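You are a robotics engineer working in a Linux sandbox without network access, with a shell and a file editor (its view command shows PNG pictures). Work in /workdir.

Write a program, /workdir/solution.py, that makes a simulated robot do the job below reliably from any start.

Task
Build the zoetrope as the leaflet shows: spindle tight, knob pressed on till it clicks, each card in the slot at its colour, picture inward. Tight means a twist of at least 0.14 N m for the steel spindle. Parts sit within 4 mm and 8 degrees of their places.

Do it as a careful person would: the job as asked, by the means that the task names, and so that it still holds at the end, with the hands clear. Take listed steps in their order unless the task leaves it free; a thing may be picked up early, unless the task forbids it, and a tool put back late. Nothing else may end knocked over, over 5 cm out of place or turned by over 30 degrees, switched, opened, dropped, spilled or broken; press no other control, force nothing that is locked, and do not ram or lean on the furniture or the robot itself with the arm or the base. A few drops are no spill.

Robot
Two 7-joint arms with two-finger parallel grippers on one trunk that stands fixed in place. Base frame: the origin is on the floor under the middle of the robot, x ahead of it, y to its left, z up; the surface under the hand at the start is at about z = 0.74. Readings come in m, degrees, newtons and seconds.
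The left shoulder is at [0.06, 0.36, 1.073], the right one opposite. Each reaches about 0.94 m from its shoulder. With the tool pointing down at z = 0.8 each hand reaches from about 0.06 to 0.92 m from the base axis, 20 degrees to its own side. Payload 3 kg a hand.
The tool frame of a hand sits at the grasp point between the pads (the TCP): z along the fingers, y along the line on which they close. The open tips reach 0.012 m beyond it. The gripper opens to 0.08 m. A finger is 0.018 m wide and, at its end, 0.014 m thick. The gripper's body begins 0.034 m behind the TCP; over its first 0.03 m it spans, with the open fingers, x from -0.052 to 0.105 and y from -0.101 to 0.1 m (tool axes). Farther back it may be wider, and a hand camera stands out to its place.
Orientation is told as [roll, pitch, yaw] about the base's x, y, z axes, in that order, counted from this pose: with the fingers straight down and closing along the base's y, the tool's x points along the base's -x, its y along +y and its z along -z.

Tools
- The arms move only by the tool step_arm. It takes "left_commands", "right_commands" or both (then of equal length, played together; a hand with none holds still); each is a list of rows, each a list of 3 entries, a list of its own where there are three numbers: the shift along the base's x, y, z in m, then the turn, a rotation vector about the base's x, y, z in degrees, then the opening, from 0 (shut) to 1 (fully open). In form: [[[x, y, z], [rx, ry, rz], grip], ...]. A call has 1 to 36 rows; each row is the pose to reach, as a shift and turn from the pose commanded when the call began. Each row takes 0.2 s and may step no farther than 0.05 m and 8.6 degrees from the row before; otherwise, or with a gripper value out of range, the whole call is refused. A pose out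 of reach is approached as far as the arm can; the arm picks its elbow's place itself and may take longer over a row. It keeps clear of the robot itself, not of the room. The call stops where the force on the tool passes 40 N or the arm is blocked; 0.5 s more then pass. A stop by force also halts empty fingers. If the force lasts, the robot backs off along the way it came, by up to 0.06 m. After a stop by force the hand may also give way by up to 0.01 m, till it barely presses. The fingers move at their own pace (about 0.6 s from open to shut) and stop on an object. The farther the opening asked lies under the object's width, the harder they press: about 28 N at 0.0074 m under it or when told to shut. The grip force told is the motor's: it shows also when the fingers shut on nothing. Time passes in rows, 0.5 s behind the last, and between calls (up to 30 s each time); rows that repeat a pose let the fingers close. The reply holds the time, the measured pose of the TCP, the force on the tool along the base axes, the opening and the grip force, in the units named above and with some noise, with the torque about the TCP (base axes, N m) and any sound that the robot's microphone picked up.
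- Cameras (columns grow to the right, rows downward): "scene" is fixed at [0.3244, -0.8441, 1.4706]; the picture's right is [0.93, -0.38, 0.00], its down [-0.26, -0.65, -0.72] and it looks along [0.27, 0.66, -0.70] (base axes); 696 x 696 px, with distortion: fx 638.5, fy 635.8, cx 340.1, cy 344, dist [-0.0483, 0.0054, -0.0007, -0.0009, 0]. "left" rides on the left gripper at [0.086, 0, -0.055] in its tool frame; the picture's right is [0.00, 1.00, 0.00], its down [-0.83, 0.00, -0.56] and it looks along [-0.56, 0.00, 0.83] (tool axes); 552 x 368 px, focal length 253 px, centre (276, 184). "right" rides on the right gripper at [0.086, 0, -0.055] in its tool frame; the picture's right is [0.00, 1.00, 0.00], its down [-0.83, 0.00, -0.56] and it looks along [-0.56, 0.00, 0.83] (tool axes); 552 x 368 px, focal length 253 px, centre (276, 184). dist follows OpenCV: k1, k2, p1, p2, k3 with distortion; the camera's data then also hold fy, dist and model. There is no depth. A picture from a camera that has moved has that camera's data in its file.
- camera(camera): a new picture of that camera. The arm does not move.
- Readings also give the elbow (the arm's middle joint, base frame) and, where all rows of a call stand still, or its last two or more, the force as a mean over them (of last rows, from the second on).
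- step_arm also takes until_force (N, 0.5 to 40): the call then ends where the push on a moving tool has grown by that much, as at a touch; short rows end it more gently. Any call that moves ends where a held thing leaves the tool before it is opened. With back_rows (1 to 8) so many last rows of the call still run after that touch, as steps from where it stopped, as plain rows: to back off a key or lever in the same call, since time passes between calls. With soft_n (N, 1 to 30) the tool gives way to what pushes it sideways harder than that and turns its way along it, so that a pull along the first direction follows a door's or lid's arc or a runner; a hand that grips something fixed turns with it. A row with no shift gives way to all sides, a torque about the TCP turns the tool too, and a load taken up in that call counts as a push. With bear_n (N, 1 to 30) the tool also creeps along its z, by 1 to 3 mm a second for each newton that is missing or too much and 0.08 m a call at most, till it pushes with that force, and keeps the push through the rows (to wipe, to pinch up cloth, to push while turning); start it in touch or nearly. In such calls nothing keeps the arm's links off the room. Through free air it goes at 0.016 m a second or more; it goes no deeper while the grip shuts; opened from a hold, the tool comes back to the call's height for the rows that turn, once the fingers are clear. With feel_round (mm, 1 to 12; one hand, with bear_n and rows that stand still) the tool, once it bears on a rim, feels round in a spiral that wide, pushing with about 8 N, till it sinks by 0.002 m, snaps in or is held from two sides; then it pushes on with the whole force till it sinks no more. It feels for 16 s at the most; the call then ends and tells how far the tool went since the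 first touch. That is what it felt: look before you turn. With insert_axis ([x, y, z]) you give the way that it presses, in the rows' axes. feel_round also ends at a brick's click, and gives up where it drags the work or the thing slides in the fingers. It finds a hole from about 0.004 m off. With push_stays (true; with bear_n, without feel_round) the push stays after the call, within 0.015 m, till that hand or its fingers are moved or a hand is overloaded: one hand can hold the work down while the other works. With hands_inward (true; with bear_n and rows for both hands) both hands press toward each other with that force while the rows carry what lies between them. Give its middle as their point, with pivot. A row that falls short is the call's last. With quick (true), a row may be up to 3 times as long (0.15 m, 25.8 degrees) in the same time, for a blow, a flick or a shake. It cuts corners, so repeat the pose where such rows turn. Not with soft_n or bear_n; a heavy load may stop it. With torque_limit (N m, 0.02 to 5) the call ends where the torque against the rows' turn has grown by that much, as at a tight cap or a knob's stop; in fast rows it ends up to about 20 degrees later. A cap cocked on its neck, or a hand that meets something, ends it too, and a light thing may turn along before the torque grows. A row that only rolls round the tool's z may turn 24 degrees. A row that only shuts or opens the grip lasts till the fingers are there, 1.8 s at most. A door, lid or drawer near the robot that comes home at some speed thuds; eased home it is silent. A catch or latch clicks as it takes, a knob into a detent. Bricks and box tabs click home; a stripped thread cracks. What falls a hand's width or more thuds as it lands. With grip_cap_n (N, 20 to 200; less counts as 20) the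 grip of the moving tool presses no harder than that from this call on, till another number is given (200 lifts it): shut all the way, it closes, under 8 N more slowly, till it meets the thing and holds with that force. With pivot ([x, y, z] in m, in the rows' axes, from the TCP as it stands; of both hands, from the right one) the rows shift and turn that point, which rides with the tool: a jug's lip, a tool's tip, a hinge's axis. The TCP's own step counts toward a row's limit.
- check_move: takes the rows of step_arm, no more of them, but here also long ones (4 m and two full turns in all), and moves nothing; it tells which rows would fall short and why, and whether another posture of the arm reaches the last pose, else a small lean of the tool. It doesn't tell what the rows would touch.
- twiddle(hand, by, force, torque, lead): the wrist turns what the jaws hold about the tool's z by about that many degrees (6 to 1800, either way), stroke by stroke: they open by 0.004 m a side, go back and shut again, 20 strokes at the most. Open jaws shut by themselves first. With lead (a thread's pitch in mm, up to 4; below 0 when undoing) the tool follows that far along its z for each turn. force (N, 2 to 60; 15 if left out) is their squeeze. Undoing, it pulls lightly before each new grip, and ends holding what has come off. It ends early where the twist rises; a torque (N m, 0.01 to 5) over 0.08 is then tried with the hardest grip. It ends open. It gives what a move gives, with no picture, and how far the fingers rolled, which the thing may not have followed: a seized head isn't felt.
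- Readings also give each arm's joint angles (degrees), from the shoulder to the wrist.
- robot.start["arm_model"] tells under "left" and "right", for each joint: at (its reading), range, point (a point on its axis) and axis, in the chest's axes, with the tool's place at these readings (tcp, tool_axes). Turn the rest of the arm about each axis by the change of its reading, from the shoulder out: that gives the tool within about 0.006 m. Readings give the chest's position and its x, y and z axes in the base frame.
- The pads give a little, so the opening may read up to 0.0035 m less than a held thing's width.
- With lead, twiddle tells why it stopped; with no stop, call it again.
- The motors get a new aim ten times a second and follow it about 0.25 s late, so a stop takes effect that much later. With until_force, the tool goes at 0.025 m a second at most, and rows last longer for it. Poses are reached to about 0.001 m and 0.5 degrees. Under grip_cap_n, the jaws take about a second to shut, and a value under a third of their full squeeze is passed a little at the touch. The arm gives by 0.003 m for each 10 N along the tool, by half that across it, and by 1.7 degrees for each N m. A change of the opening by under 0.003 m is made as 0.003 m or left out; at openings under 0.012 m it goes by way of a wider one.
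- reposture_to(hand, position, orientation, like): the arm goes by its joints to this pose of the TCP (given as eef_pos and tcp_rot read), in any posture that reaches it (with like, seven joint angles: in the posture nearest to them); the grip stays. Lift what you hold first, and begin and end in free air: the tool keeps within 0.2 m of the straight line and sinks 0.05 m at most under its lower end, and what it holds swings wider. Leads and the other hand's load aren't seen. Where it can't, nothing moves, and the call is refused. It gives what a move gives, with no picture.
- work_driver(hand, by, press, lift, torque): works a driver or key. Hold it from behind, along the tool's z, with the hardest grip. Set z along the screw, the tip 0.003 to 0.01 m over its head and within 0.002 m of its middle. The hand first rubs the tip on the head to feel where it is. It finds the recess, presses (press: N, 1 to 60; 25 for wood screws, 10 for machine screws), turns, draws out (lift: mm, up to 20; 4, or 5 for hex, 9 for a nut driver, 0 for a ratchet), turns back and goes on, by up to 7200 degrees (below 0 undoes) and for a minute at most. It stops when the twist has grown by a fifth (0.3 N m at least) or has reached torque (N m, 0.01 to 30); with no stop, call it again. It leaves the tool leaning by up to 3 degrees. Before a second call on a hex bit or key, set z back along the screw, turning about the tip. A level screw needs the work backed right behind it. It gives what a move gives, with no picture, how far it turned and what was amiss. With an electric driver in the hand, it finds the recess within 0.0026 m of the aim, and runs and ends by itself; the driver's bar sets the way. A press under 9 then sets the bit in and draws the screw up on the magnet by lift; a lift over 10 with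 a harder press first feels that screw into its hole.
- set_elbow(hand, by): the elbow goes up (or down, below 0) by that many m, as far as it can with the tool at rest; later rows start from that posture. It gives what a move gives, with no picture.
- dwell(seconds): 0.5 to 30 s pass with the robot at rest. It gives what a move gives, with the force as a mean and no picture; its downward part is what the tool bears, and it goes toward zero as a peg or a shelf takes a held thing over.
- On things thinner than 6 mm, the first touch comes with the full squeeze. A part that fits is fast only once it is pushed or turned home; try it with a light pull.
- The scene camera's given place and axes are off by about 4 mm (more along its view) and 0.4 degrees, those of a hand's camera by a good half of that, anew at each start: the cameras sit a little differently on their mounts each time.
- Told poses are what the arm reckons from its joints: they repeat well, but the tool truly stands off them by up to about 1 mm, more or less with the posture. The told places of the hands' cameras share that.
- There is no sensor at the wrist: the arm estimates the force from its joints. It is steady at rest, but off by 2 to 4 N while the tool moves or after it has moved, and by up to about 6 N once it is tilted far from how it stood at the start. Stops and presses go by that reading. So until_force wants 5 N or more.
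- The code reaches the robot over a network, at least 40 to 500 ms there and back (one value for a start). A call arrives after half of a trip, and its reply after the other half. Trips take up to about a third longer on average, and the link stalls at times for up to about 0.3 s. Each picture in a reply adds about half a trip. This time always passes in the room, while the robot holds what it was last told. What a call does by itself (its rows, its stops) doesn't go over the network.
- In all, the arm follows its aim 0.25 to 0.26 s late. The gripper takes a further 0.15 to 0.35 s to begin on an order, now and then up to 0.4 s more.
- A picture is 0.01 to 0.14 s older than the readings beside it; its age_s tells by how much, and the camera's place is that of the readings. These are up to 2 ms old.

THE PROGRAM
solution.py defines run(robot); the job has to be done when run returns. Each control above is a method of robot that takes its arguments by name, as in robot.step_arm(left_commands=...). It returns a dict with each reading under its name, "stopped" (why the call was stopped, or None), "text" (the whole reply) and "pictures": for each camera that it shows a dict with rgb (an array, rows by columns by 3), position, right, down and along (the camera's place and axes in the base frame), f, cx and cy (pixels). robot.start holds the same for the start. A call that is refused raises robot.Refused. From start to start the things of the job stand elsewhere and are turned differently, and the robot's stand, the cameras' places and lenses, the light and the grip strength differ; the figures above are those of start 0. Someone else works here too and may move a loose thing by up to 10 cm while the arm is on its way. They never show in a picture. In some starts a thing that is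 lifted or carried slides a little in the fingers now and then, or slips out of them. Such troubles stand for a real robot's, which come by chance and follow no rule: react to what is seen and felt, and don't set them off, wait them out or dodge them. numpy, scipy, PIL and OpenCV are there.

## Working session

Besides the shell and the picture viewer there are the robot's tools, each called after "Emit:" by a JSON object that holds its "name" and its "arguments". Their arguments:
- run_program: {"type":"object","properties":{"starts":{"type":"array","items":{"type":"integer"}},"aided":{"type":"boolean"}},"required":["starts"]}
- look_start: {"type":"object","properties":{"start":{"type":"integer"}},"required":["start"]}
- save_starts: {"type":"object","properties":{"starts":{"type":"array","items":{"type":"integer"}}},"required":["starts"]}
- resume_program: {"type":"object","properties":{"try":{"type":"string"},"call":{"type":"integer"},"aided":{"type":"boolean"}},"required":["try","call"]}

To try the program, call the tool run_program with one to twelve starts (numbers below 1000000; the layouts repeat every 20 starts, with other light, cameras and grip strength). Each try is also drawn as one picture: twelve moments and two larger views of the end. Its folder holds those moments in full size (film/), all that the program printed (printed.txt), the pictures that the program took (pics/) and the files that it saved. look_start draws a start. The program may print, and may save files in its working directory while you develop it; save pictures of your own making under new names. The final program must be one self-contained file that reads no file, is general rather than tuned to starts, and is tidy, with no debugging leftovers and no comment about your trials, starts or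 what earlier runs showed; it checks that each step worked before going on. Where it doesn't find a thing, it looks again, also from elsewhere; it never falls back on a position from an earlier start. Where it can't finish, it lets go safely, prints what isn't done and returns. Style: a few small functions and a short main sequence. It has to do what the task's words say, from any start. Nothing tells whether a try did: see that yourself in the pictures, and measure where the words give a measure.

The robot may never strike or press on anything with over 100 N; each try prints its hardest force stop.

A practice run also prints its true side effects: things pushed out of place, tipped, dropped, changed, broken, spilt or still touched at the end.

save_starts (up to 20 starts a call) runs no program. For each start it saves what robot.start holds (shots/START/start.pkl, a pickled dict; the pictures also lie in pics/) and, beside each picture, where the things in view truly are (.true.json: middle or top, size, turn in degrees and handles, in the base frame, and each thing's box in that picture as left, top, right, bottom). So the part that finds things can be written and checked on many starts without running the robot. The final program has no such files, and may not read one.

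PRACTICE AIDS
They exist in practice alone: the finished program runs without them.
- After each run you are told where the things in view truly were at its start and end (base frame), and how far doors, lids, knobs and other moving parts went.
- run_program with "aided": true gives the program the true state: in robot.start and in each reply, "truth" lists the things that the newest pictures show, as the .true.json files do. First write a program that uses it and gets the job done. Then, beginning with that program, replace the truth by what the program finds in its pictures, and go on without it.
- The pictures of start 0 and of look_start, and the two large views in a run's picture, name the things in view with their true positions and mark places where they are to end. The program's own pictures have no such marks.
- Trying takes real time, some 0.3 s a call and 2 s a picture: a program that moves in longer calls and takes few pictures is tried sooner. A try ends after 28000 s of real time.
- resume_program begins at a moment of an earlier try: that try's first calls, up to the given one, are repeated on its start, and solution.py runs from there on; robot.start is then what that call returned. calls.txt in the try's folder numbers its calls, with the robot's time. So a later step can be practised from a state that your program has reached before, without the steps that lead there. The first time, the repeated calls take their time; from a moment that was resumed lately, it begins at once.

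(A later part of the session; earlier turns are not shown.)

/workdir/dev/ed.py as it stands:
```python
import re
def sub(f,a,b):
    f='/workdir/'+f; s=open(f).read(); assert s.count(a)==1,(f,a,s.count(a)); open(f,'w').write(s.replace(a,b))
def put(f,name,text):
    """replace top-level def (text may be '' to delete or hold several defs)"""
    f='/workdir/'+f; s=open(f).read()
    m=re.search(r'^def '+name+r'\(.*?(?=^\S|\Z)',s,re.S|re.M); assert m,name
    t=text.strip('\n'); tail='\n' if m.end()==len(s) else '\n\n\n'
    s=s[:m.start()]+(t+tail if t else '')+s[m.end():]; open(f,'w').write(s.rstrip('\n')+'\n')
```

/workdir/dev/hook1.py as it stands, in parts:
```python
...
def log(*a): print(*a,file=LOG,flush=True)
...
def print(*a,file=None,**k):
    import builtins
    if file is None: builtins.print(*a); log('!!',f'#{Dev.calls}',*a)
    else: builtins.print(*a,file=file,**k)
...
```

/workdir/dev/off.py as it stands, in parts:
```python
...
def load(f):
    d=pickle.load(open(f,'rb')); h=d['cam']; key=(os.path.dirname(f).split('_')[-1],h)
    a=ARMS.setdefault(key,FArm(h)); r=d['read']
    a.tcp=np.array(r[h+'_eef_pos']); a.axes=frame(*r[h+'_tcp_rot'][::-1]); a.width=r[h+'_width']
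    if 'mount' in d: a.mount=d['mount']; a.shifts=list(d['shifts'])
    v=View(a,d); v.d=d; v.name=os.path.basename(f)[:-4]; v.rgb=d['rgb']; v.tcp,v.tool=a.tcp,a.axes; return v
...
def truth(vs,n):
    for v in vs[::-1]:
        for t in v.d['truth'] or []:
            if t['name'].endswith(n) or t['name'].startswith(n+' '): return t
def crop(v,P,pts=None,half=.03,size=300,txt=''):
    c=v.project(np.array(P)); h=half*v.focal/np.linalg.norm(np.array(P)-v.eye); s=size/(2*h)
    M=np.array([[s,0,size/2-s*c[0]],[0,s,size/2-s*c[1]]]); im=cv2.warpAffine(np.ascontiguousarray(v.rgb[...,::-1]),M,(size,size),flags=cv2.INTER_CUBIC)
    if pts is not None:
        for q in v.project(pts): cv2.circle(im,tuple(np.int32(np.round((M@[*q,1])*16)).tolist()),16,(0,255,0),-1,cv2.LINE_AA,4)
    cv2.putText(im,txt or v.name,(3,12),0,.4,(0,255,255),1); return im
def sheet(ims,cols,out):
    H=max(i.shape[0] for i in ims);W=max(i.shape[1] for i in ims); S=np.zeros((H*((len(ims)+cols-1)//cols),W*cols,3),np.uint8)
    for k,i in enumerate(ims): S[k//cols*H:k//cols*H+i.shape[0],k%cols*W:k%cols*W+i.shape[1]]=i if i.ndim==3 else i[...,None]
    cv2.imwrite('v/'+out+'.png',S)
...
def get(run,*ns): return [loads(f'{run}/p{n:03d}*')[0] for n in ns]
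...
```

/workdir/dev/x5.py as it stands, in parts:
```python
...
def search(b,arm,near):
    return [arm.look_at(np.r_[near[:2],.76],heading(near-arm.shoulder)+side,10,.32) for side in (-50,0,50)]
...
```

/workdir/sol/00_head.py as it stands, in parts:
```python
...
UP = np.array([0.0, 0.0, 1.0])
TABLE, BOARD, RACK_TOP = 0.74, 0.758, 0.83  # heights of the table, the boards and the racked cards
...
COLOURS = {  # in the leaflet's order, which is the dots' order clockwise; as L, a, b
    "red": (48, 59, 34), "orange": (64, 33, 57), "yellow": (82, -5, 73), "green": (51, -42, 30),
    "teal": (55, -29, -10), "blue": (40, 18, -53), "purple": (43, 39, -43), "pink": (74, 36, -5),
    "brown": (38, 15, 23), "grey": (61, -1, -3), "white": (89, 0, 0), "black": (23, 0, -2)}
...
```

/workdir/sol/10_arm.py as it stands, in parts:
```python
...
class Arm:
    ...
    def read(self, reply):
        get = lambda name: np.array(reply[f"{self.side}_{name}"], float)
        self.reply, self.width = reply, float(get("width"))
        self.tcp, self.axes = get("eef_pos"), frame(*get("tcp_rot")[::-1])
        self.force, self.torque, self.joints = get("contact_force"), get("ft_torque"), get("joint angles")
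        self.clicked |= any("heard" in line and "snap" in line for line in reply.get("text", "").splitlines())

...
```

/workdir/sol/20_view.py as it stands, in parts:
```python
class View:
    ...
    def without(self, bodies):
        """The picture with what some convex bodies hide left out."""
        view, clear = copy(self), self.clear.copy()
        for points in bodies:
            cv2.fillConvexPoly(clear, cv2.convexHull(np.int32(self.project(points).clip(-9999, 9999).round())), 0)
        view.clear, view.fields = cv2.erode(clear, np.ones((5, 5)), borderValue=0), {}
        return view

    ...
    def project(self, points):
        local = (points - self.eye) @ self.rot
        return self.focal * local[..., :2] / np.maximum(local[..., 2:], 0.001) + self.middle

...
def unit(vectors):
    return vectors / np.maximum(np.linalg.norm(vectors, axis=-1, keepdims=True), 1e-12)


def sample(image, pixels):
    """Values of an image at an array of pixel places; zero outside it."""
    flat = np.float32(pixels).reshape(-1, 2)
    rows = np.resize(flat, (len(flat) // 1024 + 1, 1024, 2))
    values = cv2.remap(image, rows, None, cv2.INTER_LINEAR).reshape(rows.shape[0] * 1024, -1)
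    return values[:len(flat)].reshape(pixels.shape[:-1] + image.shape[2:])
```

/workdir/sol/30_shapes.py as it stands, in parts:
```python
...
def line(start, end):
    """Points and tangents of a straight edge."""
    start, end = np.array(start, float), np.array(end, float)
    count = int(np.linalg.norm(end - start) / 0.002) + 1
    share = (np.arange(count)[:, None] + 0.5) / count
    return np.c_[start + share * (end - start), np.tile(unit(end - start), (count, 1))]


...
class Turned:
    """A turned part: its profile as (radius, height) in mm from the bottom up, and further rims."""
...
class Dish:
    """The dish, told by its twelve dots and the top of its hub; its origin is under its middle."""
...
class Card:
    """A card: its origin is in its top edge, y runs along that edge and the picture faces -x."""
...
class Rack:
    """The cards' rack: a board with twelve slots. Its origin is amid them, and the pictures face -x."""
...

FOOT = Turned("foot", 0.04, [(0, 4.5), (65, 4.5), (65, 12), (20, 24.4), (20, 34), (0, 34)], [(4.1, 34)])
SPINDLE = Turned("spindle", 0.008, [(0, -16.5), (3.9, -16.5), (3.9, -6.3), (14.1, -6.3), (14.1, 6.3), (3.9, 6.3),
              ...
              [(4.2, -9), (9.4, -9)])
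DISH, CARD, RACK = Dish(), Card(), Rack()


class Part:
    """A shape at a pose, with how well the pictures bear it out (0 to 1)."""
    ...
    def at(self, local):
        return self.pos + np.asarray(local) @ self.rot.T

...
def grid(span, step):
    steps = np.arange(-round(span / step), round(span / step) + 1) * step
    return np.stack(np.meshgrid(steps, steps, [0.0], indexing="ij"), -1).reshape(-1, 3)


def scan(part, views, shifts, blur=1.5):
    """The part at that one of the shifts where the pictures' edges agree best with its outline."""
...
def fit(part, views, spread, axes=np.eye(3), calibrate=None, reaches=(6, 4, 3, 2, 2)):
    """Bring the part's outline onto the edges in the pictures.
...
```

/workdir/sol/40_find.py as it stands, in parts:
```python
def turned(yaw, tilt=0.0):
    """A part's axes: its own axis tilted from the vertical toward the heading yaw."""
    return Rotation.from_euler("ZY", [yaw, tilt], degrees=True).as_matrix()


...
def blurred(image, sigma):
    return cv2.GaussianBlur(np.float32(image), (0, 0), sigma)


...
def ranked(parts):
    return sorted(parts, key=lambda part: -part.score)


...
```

```bash
cd /workdir; for d in runs/03[789]*; do echo $d; grep -E "DROP|ERR|!!|Error" $d/log.txt | cut -c1-200; done
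```

```text
runs/037_start9
DROP orange (3, 21) p 6 [0.6018 0.2757 0.9804] ([0.575, 0.299, 0.759], -81.0, 90, [0.758, 0.76], 'r', np.float64(0.239))
DROP green (6, 21) p 15 [0.5954 0.32   0.98  ] ([0.592, 0.317, 0.762], -25.0, 90, [0.76, 0.763], 'r', np.float64(0.252))
DROP blue (11, 21) p 24 [0.6058 0.1812 0.9799] ([0.649, 0.174, 0.741], 53.0, 90, [0.74, 0.742], 'r', np.float64(0.104))
DROP pink (17, 21) p 33 [0.6221 0.146  0.9166] ([0.628, 0.147, 0.847], 16.0, 9, [0.803, 0.891], 'r', np.float64(0.078))
!! #402 brown: the brown card is not in its slot
!! #410 brown: the brown card is not to be found
!! #416 brown: the brown card is not in its slot
!! #424 brown: the brown card is not to be found
!! #430 brown: the brown card is not in its slot
!! #438 brown: the brown card is not to be found
!! #444 brown: the brown card is not in its slot
!! #452 brown: the brown card is not to be found
!! #458 brown: the brown card is not in its slot
!! #466 brown: the brown card is not to be found
!! #474 brown: the brown card is not in its slot
DROP grey (15, 22) p 79 [0.6177 0.144  0.9802] ([0.685, 0.148, 0.743], 73.0, 93, [0.74, 0.747], 'r', np.float64(0.089))
DROP white (4, 18) p 84 [0.5742 0.2435 0.9794] ([0.586, 0.29, 0.764], -74.0, 90, [0.763, 0.765], 'r', np.float64(0.228))
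DROP black (7, 15) p 89 [0.6937 0.1431 0.9805] ([0.722, 0.193, 0.743], -156.0, 89, [0.74, 0.746], 'r', np.float64(0.147))
runs/038_start19
DROP orange (6, 22) p 6 [0.5949 0.1901 0.9804] ([0.558, 0.213, 0.759], -73.0, 90, [0.758, 0.76], 'r', np.float64(0.205))
DROP green (12, 22) p 15 [0.5733 0.1343 0.9804] ([0.606, 0.148, 0.741], 26.0, 90, [0.74, 0.742], 'r', np.float64(0.14))
DROP blue (8, 22) p 24 [0.5579 0.1965 0.9803] ([0.605, 0.184, 0.755], -165.0, 106, [0.742, 0.768], 'r', np.float64(0.176))
DROP pink (3, 22) p 33 [0.7157 0.2283 0.9806] ([0.699, 0.253, 0.759], -90.0, 90, [0.758, 0.76], 'r', np.float64(0.268))
DROP grey (17, 22) p 42 [0.5662 0.0856 0.9168] ([0.579, 0.052, 0.832], 14.0, 67, [0.815, 0.849], 'r', np.float64(0.043))
DROP white (13, 19) p 47 [0.6062 0.0854 0.9478] ([0.596, 0.102, 0.782], -8.0, 1, [0.74, 0.824], 'r', np.float64(0.093))
DROP black (7, 15) p 52 [0.6439 0.08   0.9804] ([0.659, 0.114, 0.741], 7.0, 90, [0.74, 0.742], 'r', np.float64(0.127))
runs/039_start4
!! #285 red: the left arm stopped in row 6 (left hand): the held thing left the tool; the commanded pose is now the measured one
!! #293 red: the red card is not in its slot
DROP orange (17, 21) p 10 [0.6328 0.0494 0.916 ] ([0.621, 0.042, 0.848], 13.0, 21, [0.803, 0.894], 'r', np.float64(0.076))
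DROP green (2, 21) p 19 [0.5777 0.3355 0.9798] ([0.571, 0.354, 0.791], -83.0, 13, [0.746, 0.836], 'r', np.float64(0.39))
DROP blue (4, 21) p 28 [0.5441 0.2236 0.9801] ([0.548, 0.283, 0.782], -84.0, 55, [0.757, 0.808], 'r', np.float64(0.328))
DROP pink (7, 21) p 37 [0.6764 0.1409 0.9799] ([0.655, 0.156, 0.753], -57.0, 98, [0.74, 0.766], 'r', np.float64(0.184))
DROP grey (11, 21) p 46 [0.6441 0.1027 0.9796] ([0.615, 0.151, 0.751], -70.0, 95, [0.74, 0.763], 'r', np.float64(0.182))
DROP white (12, 18) p 51 [0.673  0.0492 0.9486] ([0.584, 0.093, 0.741], 79.0, 90, [0.74, 0.742], 'r', np.float64(0.138))
DROP black (6, 16) p 56 [0.6912 0.1049 0.9799] ([0.627, 0.177, 0.759], -75.0, 90, [0.758, 0.76], 'r', np.float64(0.206))
```

```bash
cd /workdir
grep -A8 "== brown" runs/037_start9/log.txt | cut -c1-200; cat > dev/t11.py <<'EOF'
exec(open('/workdir/dev/off.py').read())
import re
DROPS=[]
for run in ('037_start9','038_start19','039_start4'):
    for l in open(f'runs/{run}/log.txt'):
        if l.startswith('DROP'):
            c=l.split()[1]; n=int(re.search(r' p (\d+)',l)[1]); near=np.array([float(x) for x in re.search(r' p \d+ \[(.*?)\]',l)[1].split()])
            DROPS.append((run,c,n,near))
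if __name__=='__main__':
    ims=[]
    for run,c,n,near in DROPS:
        vs=get(run,n,n+1,n+2); t=truth(vs,c+' zoetrope')
        ims+=[crop(v,t['centre'],None,.08,220,f'{run[-2:]} {c} {t["tilt"]}') for v in vs[::2]]
    sheet(ims,8,'a')
EOF
python dev/t11.py
```

```text
== brown #379 t747.9 real435
   pic unrack card [0.5829 0.3726 0.83  ] s0.63 err[ 0.4 -1.   0.1] tilt3 33
   #384 p36 shut_on card [0.5871 0.3732 0.83  ] s0.00 err[ 0.1 -0.8 -0. ] tilt0 w0.0019 ang[-81.   0.   0.] held[-0.3 -0.  -6.1]
   #388 p38 watch_base dish [0.6437 0.0696 0.798 ] s0.54 err[ 0.7 -1.4  0. ] tilt0
   #393 p38 lower card [0.6509 0.1489 0.8938] s0.00 err[10.  -1.1 -1.2] tilt17 above6.8 F[ 0.4 -0.7  2.8]
      text 395 ['heard: thud'] thud
!! #402 brown: the brown card is not in its slot
   #410 p45 survey_cards whi0 bla7 gre11 rack [0.6184 0.3787 0.758 ] 0.79
!! #410 brown: the brown card is not to be found
```

View /workdir/v/a.png

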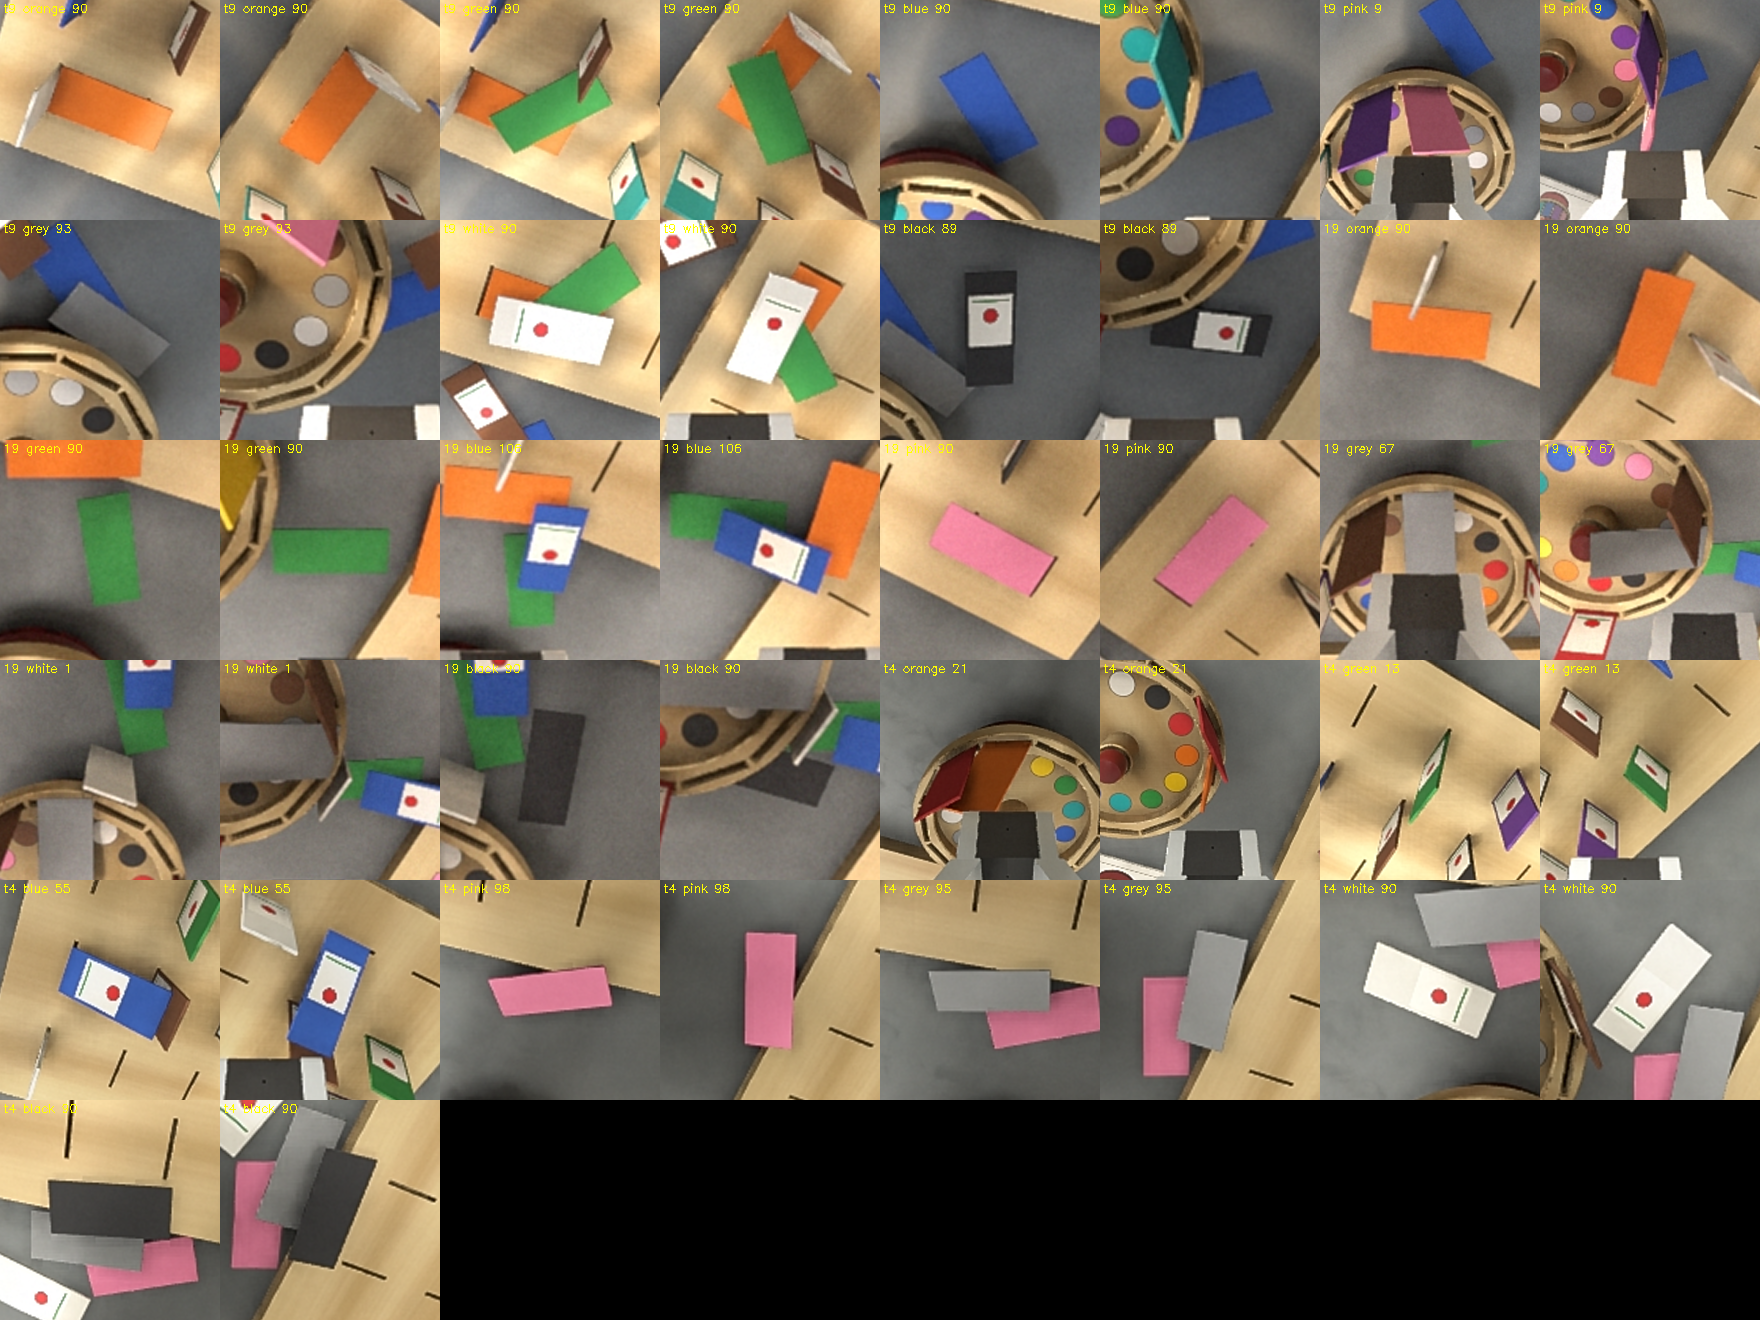

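```bash
cd /workdir; python - <<'EOF'
import json,glob,pickle,numpy as np
for s in range(20):
    T={}
    for f in glob.glob(f'shots/{s}/**/*.true.json',recursive=True):
        d=json.load(open(f)); d=d if isinstance(d,list) else d.get('things',d)
        for t in d: T[t['name']]=t
    if s==0: print(T.keys(), T.get('zoetrope leaflet'))
    g=lambda n:next((np.round(t.get('centre',t.get('middle')),2).tolist()+[t.get('yaw')] for k,t in T.items() if n in k),None)
    print(s,g('foot'),g('leaflet'),g('card board'),g('parts board'))
EOF
grep -h "lower card" runs/03[01]*/log.txt | grep -o "above[-0-9.]*" | sed 's/above//' | sort -n | awk '{a[NR]=$1}END{print NR,a[1],a[int(NR/2)],a[NR-5],a[NR-4],a[NR-3],a[NR-2],a[NR-1],a[NR]}'
```

```text
dict_keys(['zoetrope foot', 'brass bearing ring', 'red zoetrope card', 'orange zoetrope card', 'yellow zoetrope card', 'green zoetrope card', 'teal zoetrope card', 'blue zoetrope card', 'purple zoetrope card', 'pink zoetrope card', 'brown zoetrope card', 'grey zoetrope card', 'white zoetrope card', 'black zoetrope card', 'slotted zoetrope dish', 'steel spindle']) None
0 [0.6, -0.02, 0.76, -18.0] None None None
1 [0.66, -0.01, 0.76, -41.0] None None None
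2 [0.58, 0.03, 0.76, 92.0] None None None
3 [0.66, -0.06, 0.76, -113.0] None None None
4 [0.65, -0.03, 0.76, -175.0] None None None
5 [0.67, -0.03, 0.76, -171.0] None None None
6 [0.69, -0.08, 0.76, -35.0] None None None
7 [0.62, -0.11, 0.76, -87.0] None None None
8 [0.64, 0.06, 0.76, -48.0] None None None
9 [0.64, 0.07, 0.76, -85.0] None None None
10 [0.73, 0.04, 0.76, 54.0] None None None
11 [0.68, -0.13, 0.76, 122.0] None None None
12 [0.57, 0.01, 0.76, 155.0] None None None
13 [0.6, 0.01, 0.76, 24.0] None None None
14 [0.59, -0.07, 0.76, -38.0] None None None
15 [0.7, -0.01, 0.76, -137.0] None None None
16 [0.62, 0.03, 0.76, 25.0] None None None
17 [0.67, 0.06, 0.76, -1.0] None None None
18 [0.79, -0.01, 0.76, -127.0] None None None
19 [0.59, 0.01, 0.76, 94.0] None None None
117 -0.9 0.1 0.7 0.7 0.9 0.9 2.0 6.7
```

```bash
cd /workdir; cat > dev/t12.py <<'EOF'
exec(open('/workdir/dev/off.py').read())
for d in sorted(glob.glob('runs/02[59]*')+glob.glob('runs/03[01]*')):
    T={}
    for f in sorted(glob.glob(d+'/p0[0-2]*.pkl'))[::-1]:
        for t in pickle.load(open(f,'rb'))['truth'] or []: T[t['name']]=t
    g=lambda n:next((np.round(t['centre'],2).tolist()+[t.get('yaw')] for k,t in T.items() if n in k),None)
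    print(d[5:],g('foot'),g('leaflet'),g('card board'),g('parts board'))
print(T.get('zoetrope leaflet'),T.get('zoetrope parts board'))
EOF
python dev/t12.py
```

```text
025_start0 [0.6, -0.02, 0.76, -18.0] [0.93, 0.06, 0.87, -90.0] [0.66, 0.3, 0.75, -90.0] [0.64, -0.39, 0.75, -81.0]
025_start10 [0.73, 0.04, 0.76, 54.0] None None None
025_start11 [0.68, -0.13, 0.76, 122.0] None None None
025_start12 [0.57, 0.01, 0.76, 155.0] None None None
025_start13 [0.6, 0.01, 0.76, 24.0] None None None
025_start14 [0.59, -0.07, 0.76, -38.0] None [0.63, 0.18, 0.75, -98.0] None
025_start2 [0.58, 0.03, 0.76, 92.0] None None None
025_start3 [0.66, -0.06, 0.76, -113.0] None None None
025_start5 [0.67, -0.03, 0.76, -171.0] None None None
025_start6 [0.69, -0.08, 0.76, -35.0] None None None
025_start7 [0.62, -0.11, 0.76, -87.0] None None None
025_start9 [0.64, 0.07, 0.76, -85.0] None None None
029_start15 [0.7, -0.01, 0.76, -137.0] None None None
029_start16 [0.62, 0.03, 0.76, 25.0] None None None
030_start15 [0.7, -0.01, 0.76, -137.0] None None None
030_start16 [0.62, 0.03, 0.76, 25.0] None None None
031_start1 [0.66, -0.01, 0.76, -41.0] None None None
031_start10 [0.73, 0.04, 0.76, 54.0] None None None
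031_start17 [0.67, 0.06, 0.76, -1.0] None None None
031_start18 [0.79, -0.01, 0.76, -127.0] None None None
031_start19 [0.59, 0.01, 0.76, 94.0] None [0.65, 0.33, 0.75, -91.0] [0.63, -0.26, 0.75, -76.0]
031_start4 [0.65, -0.03, 0.76, -175.0] None None None
031_start7 [0.62, -0.11, 0.76, -87.0] None None None
031_start9 [0.64, 0.07, 0.76, -85.0] None None None
None None
```

```bash
cd /workdir; python - <<'EOF'
exec(open('dev/ed.py').read())
sub('sol/30_shapes.py','''FOOT = Turned("foot"''','''class Polygon:
    """A flat outline."""

    def __init__(self, corners):
        corners = np.array(corners)
        self.edges = np.vstack([line(start, end) for start, end in zip(corners, np.roll(corners, -1, 0))])[::2]

    def outline(self, eye):
        return self.edges


FOOT = Turned("foot"''')
sub('sol/30_shapes.py','''DISH, CARD, RACK = Dish(), Card(), Rack()
''','''DISH, CARD, RACK = Dish(), Card(), Rack()
FALLEN = Polygon([[0, -0.018, -0.042], [0, 0.018, -0.042], [0, 0.018, 0.042], [0, -0.018, 0.042]])  # a card, any way up
TABLE_EDGE = Polygon([[-0.07, 0, 0], [0.07, 0, 0]])
''')
open('sol/40_find.py','a').write('''

def likeness(view, colour):
    """How well each pixel suits a card's colour, in light or shade (0 to 1)."""
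    tones, wanted = blurred(view.lab, 1.5) + [16, 0, 0], np.add(COLOURS[colour], [16, 0, 0])
    hue = np.linalg.norm(tones[..., 1:] / tones[..., :1] - wanted[1:] / wanted[0], axis=2)
    shade = np.log(tones[..., 0] / wanted[0]) + 0.08
    return np.float32(np.exp(-(hue / (0.12 + 0.3 * np.hypot(*wanted[1:]) / wanted[0])) ** 2 - (shade / 0.4) ** 2))


def spot_fallen(views, middle, colour):
    """The best find of a card about a place, whether it lies, leans or stands."""
    maps, shifts = [likeness(view, colour) for view in views], grid(0.15, 0.006)
    ends = np.array([[0, y, z] for y in (-0.01, 0.01) for z in (-0.035, 0.035)])

    def suits(points):
        pixels = [view.project(points) for view in views]
        seen = sum(sample(view.clear, at) for view, at in zip(views, pixels))
        return sum(sample(like * view.clear, at) for like, view, at in zip(maps, views, pixels)).sum(-1) / (seen.sum(-1) + 1)

    poses = [(level + 0.042 * np.cos(np.radians(lean)), turned(0, lean))
             for level in (TABLE, BOARD, 0.806) for lean in (0, 17, 35, 55, 72, 90)]
    poses += [(0.755, turned(0, lean) @ Rotation.from_euler("x", 90, degrees=True).as_matrix()) for lean in (30, 60)]
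    trials = []
    for height, rot in poses:
        for yaw in range(0, 360, 15):
            card = Part(FALLEN, [*middle[:2], height], turned(yaw) @ rot)
            near = shifts[suits(card.at(ends) + shifts[:, None]) > 0.25]
            trials += [scan(card, views, near, 3.0)] if len(near) else []
    weighed = lambda card: Part(FALLEN, card.pos, card.rot, card.score * min(1, 0.3 + suits(card.at(ends))))
    finds = [fit(card, views, [0.006] * 3 + [8] * 3, reaches=(8, 6, 4, 3, 2))
             for card in ranked(map(weighed, trials))[:8]]
    return ranked(map(weighed, finds))[0] if finds else Part(FALLEN, middle)
''')
EOF
cat > dev/t13.py <<'EOF'
__name__='x'
exec(open('/workdir/dev/t11.py').read())
ims=[]
for run,c,n,near in DROPS:
    vs=get(run,n,n+1,n+2); t=truth(vs,c+' zoetrope'); t0=time.time()
    p=spot_fallen(vs,near,c)
    print(run[-2:],c,'s%.2f'%p.score,((p.pos-t['centre'])*1000).round(1),'tilt',round(np.degrees(np.arccos(abs(p.axis[2])))),t['tilt'],'%.1fs'%(time.time()-t0),flush=True)
    ims+=[crop(v,p.pos,p.outline(v)[0],.08,220,f'{run[-2:]} {c} {p.score:.2f}') for v in vs[::2]]
sheet(ims,8,'a')
EOF
python dev/t13.py
```

```text
t9 orange s0.62 [-0.1  0.1  1.3] tilt 90 90 2.4s
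t9 green s0.79 [-0.3  0.3  1. ] tilt 90 90 2.4s
t9 blue s0.56 [-0.2 -0.2  1.2] tilt 90 90 2.0s
t9 pink s0.18 [  6.3 -18.4  -5.4] tilt 10 9 1.4s
t9 grey s0.60 [65.7  8.  98.2] tilt 39 93 11.7s
t9 white s0.86 [-0.1 -0.4  2. ] tilt 90 90 11.6s
t9 black s0.61 [ 0.9 -0.   0.8] tilt 88 89 3.9s
19 orange s0.85 [-0.1 -0.2  2.4] tilt 90 90 2.6s
19 green s0.85 [-0.4 -0.2  2.7] tilt 90 90 2.2s
19 blue s0.71 [-0.5 -0.2  1.7] tilt 75 106 1.8s
19 pink s0.68 [1.1 0.5 3.1] tilt 87 90 2.0s
19 grey s0.40 [-0.6  0.7  2.4] tilt 68 67 10.4s
19 white s0.45 [-17.4 -49.3  52.1] tilt 68 1 9.1s
19 black s0.36 [-0.3  0.5  1.6] tilt 90 90 1.8s
t4 orange s0.27 [11.5  1.3  0. ] tilt 4 21 2.4s
t4 green s0.46 [ 1.2 -0.5  5.7] tilt 13 13 1.6s
t4 blue s0.84 [ 0.3 -0.2  2.2] tilt 55 55 1.9s
t4 pink s0.86 [ 0.7 -0.8  2.4] tilt 81 98 2.4s
t4 grey s0.74 [ 0.7 -0.1  2.1] tilt 86 95 12.0s
t4 white s0.82 [31.7 57.7 12.7] tilt 85 90 6.9s
t4 black s0.57 [ 0.7 -0.2  1.1] tilt 90 90 2.1s
```

View /workdir/v/a.png

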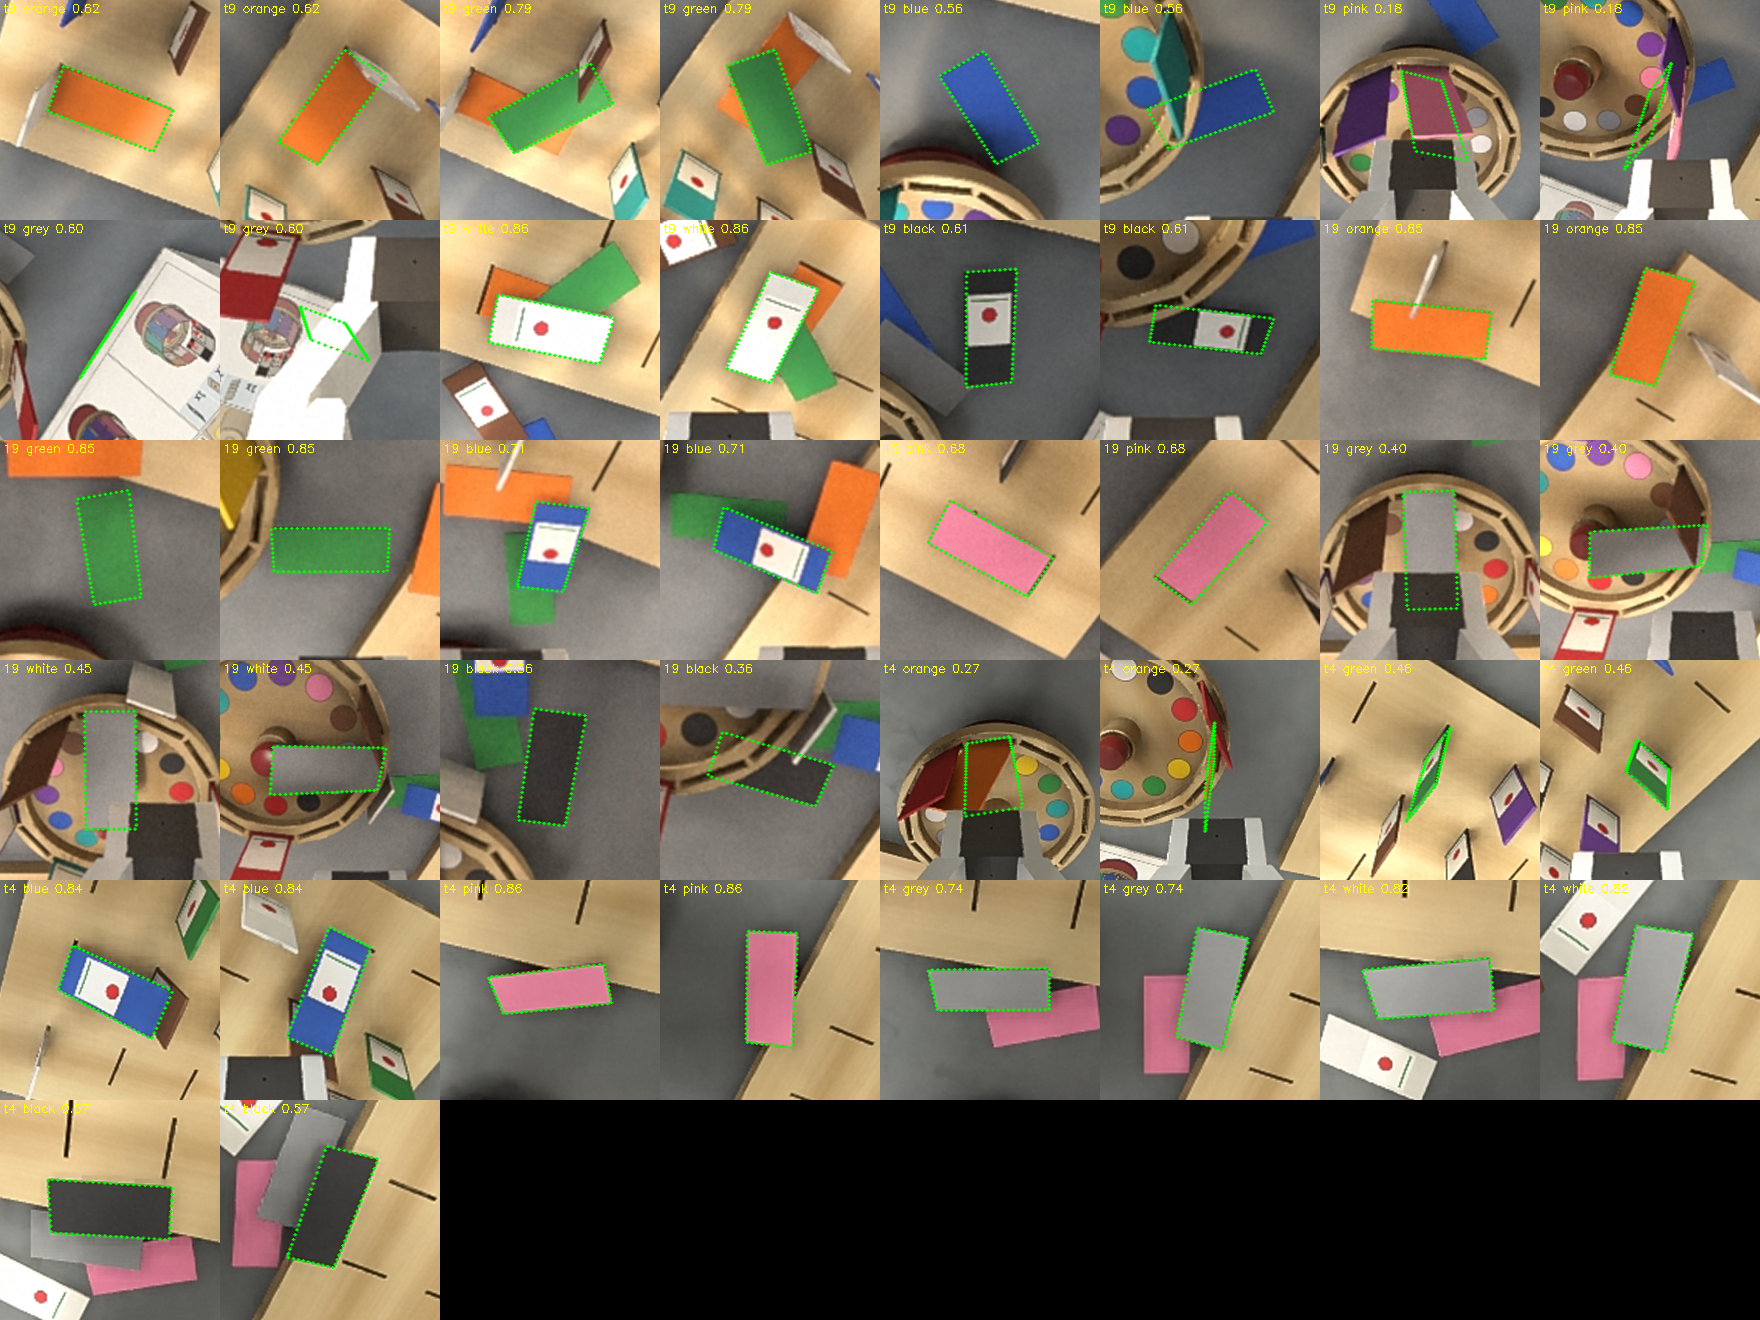

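```bash
cd /workdir; python - <<'EOF'
exec(open('dev/ed.py').read())
put('sol/40_find.py','spot_fallen','''
def falls():
    """The ways a fallen card can rest: the height of its middle and its axes."""
    tilts = [(lean, 0) for lean in (35, 55, 72, 90)] + [(lean, side) for lean in (0, 17) for side in (-18, 0, 18)]
    tilts = [(level, *tilt) for level in (TABLE, BOARD, 0.804) for tilt in tilts] + [(TABLE, 30, 90), (TABLE, 60, 90)]
    for level, *tilt in tilts:
        for yaw in range(0, 360, 15):
            rot = Rotation.from_euler("ZYX", [yaw, *tilt], degrees=True).as_matrix()
            yield level + abs(rot[2]) @ [0.001, 0.018, 0.042], rot


def spot_fallen(views, middle, colour, span):
    """The best find of a card within a span of a place, by its outline and by the colour of its plain ends."""
    maps = [np.dstack([likeness(view, colour) * view.clear, view.clear]) for view in views]
    ends, shifts = [[0, y, z] for y in (-0.01, 0.01) for z in (-0.035, 0.035)], grid(span, 0.006)

    def suits(card, shifts=np.zeros((1, 3))):
        like, seen = sum(sample(image, view.project(card.at(ends) + shifts[:, None])).mean(1).T
                         * abs(unit(view.eye - card.pos) @ card.rot[:, 0]) for view, image in zip(views, maps))
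        return like / (seen + 0.2)

    weighed = lambda card: Part(FALLEN, card.pos, card.rot, card.score * np.sqrt(suits(card)[0]))
    trials = [Part(FALLEN, middle)]
    for height, rot in falls():
        card = Part(FALLEN, [*middle[:2], height], rot)
        near = shifts[suits(card, shifts) > 0.25]
        trials += [weighed(scan(card, views, near, 3.0))] if len(near) else []
    finds = [fit(card, views, [0.006] * 3 + [8] * 3, reaches=(8, 6, 4, 3, 2)) for card in ranked(trials)[:10]]
    return ranked(map(weighed, finds))[0]
''')
EOF
cat > dev/t13.py <<'EOF'
__name__='x'
exec(open('/workdir/dev/t11.py').read())
ims=[]
def masked(vs,c):
    T={t['name']:t for v in vs for t in v.d['truth']}
    st=[Part(CARD,np.array(t['centre'])+.042*UP,turned(t['yaw']+90)) for n,t in T.items() if n.endswith('card') and t['tilt']<6 and not n.startswith(c+' ') and min(abs(t['centre'][2]-.788),abs(t['centre'][2]-.845))<.002]
    sway = [[x, y, z] for y in (-0.018, 0.018) for x, z in ((-0.002, 0), (0.002, 0), (0, -0.075))]
    return [v.without([k.at(sway) for k in st]) for v in vs]
mode=sys.argv[1]
for run,c,n,near in DROPS:
    vs=get(run,n,n+1,n+2); t=truth(vs,c+' zoetrope'); t0=time.time(); vs=masked(vs,c)
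    if mode=='fp':
        if c in('orange','green'): print(run,c,[(k,round(spot_fallen(vs,near,k,.15).score,2)) for k in ('red','yellow','blue','brown','grey','white','black')],flush=True)
        continue
    p=spot_fallen(vs,near,c,.15)
    print(run[-2:],c,'s%.2f'%p.score,((p.pos-t['centre'])*1000).round(1),'tilt',round(np.degrees(np.arccos(abs(p.axis[2])))),t['tilt'],'%.1fs'%(time.time()-t0),flush=True)
    ims+=[crop(v,p.pos,p.outline(v)[0],.08,220,f'{run[-2:]} {c} {p.score:.2f}') for v in vs[::2]]
if ims: sheet(ims,8,'a')
EOF
export OMP_NUM_THREADS=1; python dev/t13.py fp > /tmp/fp.txt & python dev/t13.py a; wait; sed 's/np.float64//g' /tmp/fp.txt
```

```text
t9 orange s0.70 [-0.   0.1  1.2] tilt 90 90 4.5s
t9 green s0.74 [-0.3  0.3  1. ] tilt 90 90 3.7s
t9 blue s0.60 [-0.2 -0.2  1.2] tilt 90 90 3.1s
t9 pink s0.13 [ -0.2 -11.4   0.1] tilt 11 9 2.8s
t9 grey s0.31 [-36.1  24.9 107.2] tilt 25 93 20.6s
t9 white s0.73 [-0.1 -0.4  2. ] tilt 90 90 19.1s
t9 black s0.52 [ 0.8 -0.   1. ] tilt 88 89 6.5s
19 orange s0.77 [-0.1 -0.2  2.4] tilt 90 90 4.8s
19 green s0.78 [-0.4 -0.2  2.7] tilt 90 90 4.4s
19 blue s0.61 [-0.5 -0.2  1.7] tilt 75 106 3.0s
19 pink s0.60 [1.1 0.5 3.1] tilt 87 90 3.7s
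19 grey s0.46 [-0.6  0.7  2.3] tilt 67 67 18.6s
19 white s0.46 [-17.4 -49.3  52.1] tilt 68 1 13.6s
19 black s0.33 [-0.3  0.5  1.7] tilt 90 90 3.2s
t4 orange s0.27 [ 2.7 -2.4 -2.2] tilt 21 21 3.4s
t4 green s0.40 [ 1.2 -0.5  5.7] tilt 13 13 3.2s
t4 blue s0.67 [ 0.3 -0.2  2.4] tilt 55 55 3.5s
t4 pink s0.73 [ 0.7 -0.8  2.4] tilt 81 98 4.2s
t4 grey s0.64 [ 0.7 -0.1  2.1] tilt 86 95 17.5s
t4 white s0.71 [31.7 57.7 12.7] tilt 85 90 11.6s
t4 black s0.51 [ 0.7 -0.2  1. ] tilt 90 90 3.8s
037_start9 orange [('red', (0.0)), ('yellow', (0.19)), ('blue', (0.0)), ('brown', (0.25)), ('grey', (0.37)), ('white', (0.26)), ('black', (0.22))]
037_start9 green [('red', (0.0)), ('yellow', (0.19)), ('blue', (0.0)), ('brown', (0.19)), ('grey', (0.4)), ('white', (0.26)), ('black', (0.25))]
038_start19 orange [('red', (0.13)), ('yellow', (0.21)), ('blue', (0.0)), ('brown', (0.28)), ('grey', (0.28)), ('white', (0.23)), ('black', (0.0))]
038_start19 green [('red', (0.19)), ('yellow', (0.0)), ('blue', (0.05)), ('brown', (0.31)), ('grey', (0.24)), ('white', (0.32)), ('black', (0.07))]
039_start4 orange [('red', (0.28)), ('yellow', (0.26)), ('blue', (0.06)), ('brown', (0.34)), ('grey', (0.32)), ('white', (0.27)), ('black', (0.02))]
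039_start4 green [('red', (0.0)), ('yellow', (0.11)), ('blue', (0.0)), ('brown', (0.07)), ('grey', (0.36)), ('white', (0.27)), ('black', (0.0))]
```

```bash
cd /workdir; cat > dev/t14.py <<'EOF'
import sys; sys.argv=['x','none']
src=open('/workdir/dev/t13.py').read(); exec(src[:src.index("mode=sys")])
from multiprocessing import Pool
def job(a):
    run,c,n,near,k=a; vs=masked(get(run,n,n+1,n+2),c); p=spot_fallen(vs,near,k,.15); t=truth(vs,k+' zoetrope')
    return (run,c,n,k,p.pos,p.rot,p.score,t and t['centre'])
jobs=[(*d,d[1]) for d in DROPS]+[(*d,k) for d in DROPS if d[1] in('orange','green') for k in ('brown','grey','white')]
with Pool(2) as P: R=P.map(job,jobs,1)
pickle.dump(R,open('/tmp/R.pkl','wb'))
for run,c,n,k,pos,rot,s,t in R:
    if t is None or np.linalg.norm(pos-t)>.008:
        if s>.3:
            p=Part(FALLEN,pos,rot); ims+=[crop(v,p.pos,p.outline(v)[0],.07,150,f'{k} {s:.2f} z{pos[2]:.2f}') for v in get(run,n,n+1,n+2)]
sheet(ims,9,'a')
EOF
export OMP_NUM_THREADS=1; time python dev/t14.py
```

```text
Traceback (most recent call last):
  File "/workdir/dev/t14.py", line 8, in <module>
    with Pool(2) as P: R=P.map(job,jobs,1)
                         ~~~~~^^^^^^^^^^^^
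_pickle.PicklingError: Can't pickle <function job at 0x7f0f00797740>: import of module 'x' failed

real	0m0.674s
user	0m0.532s
sys	0m0.097s
```

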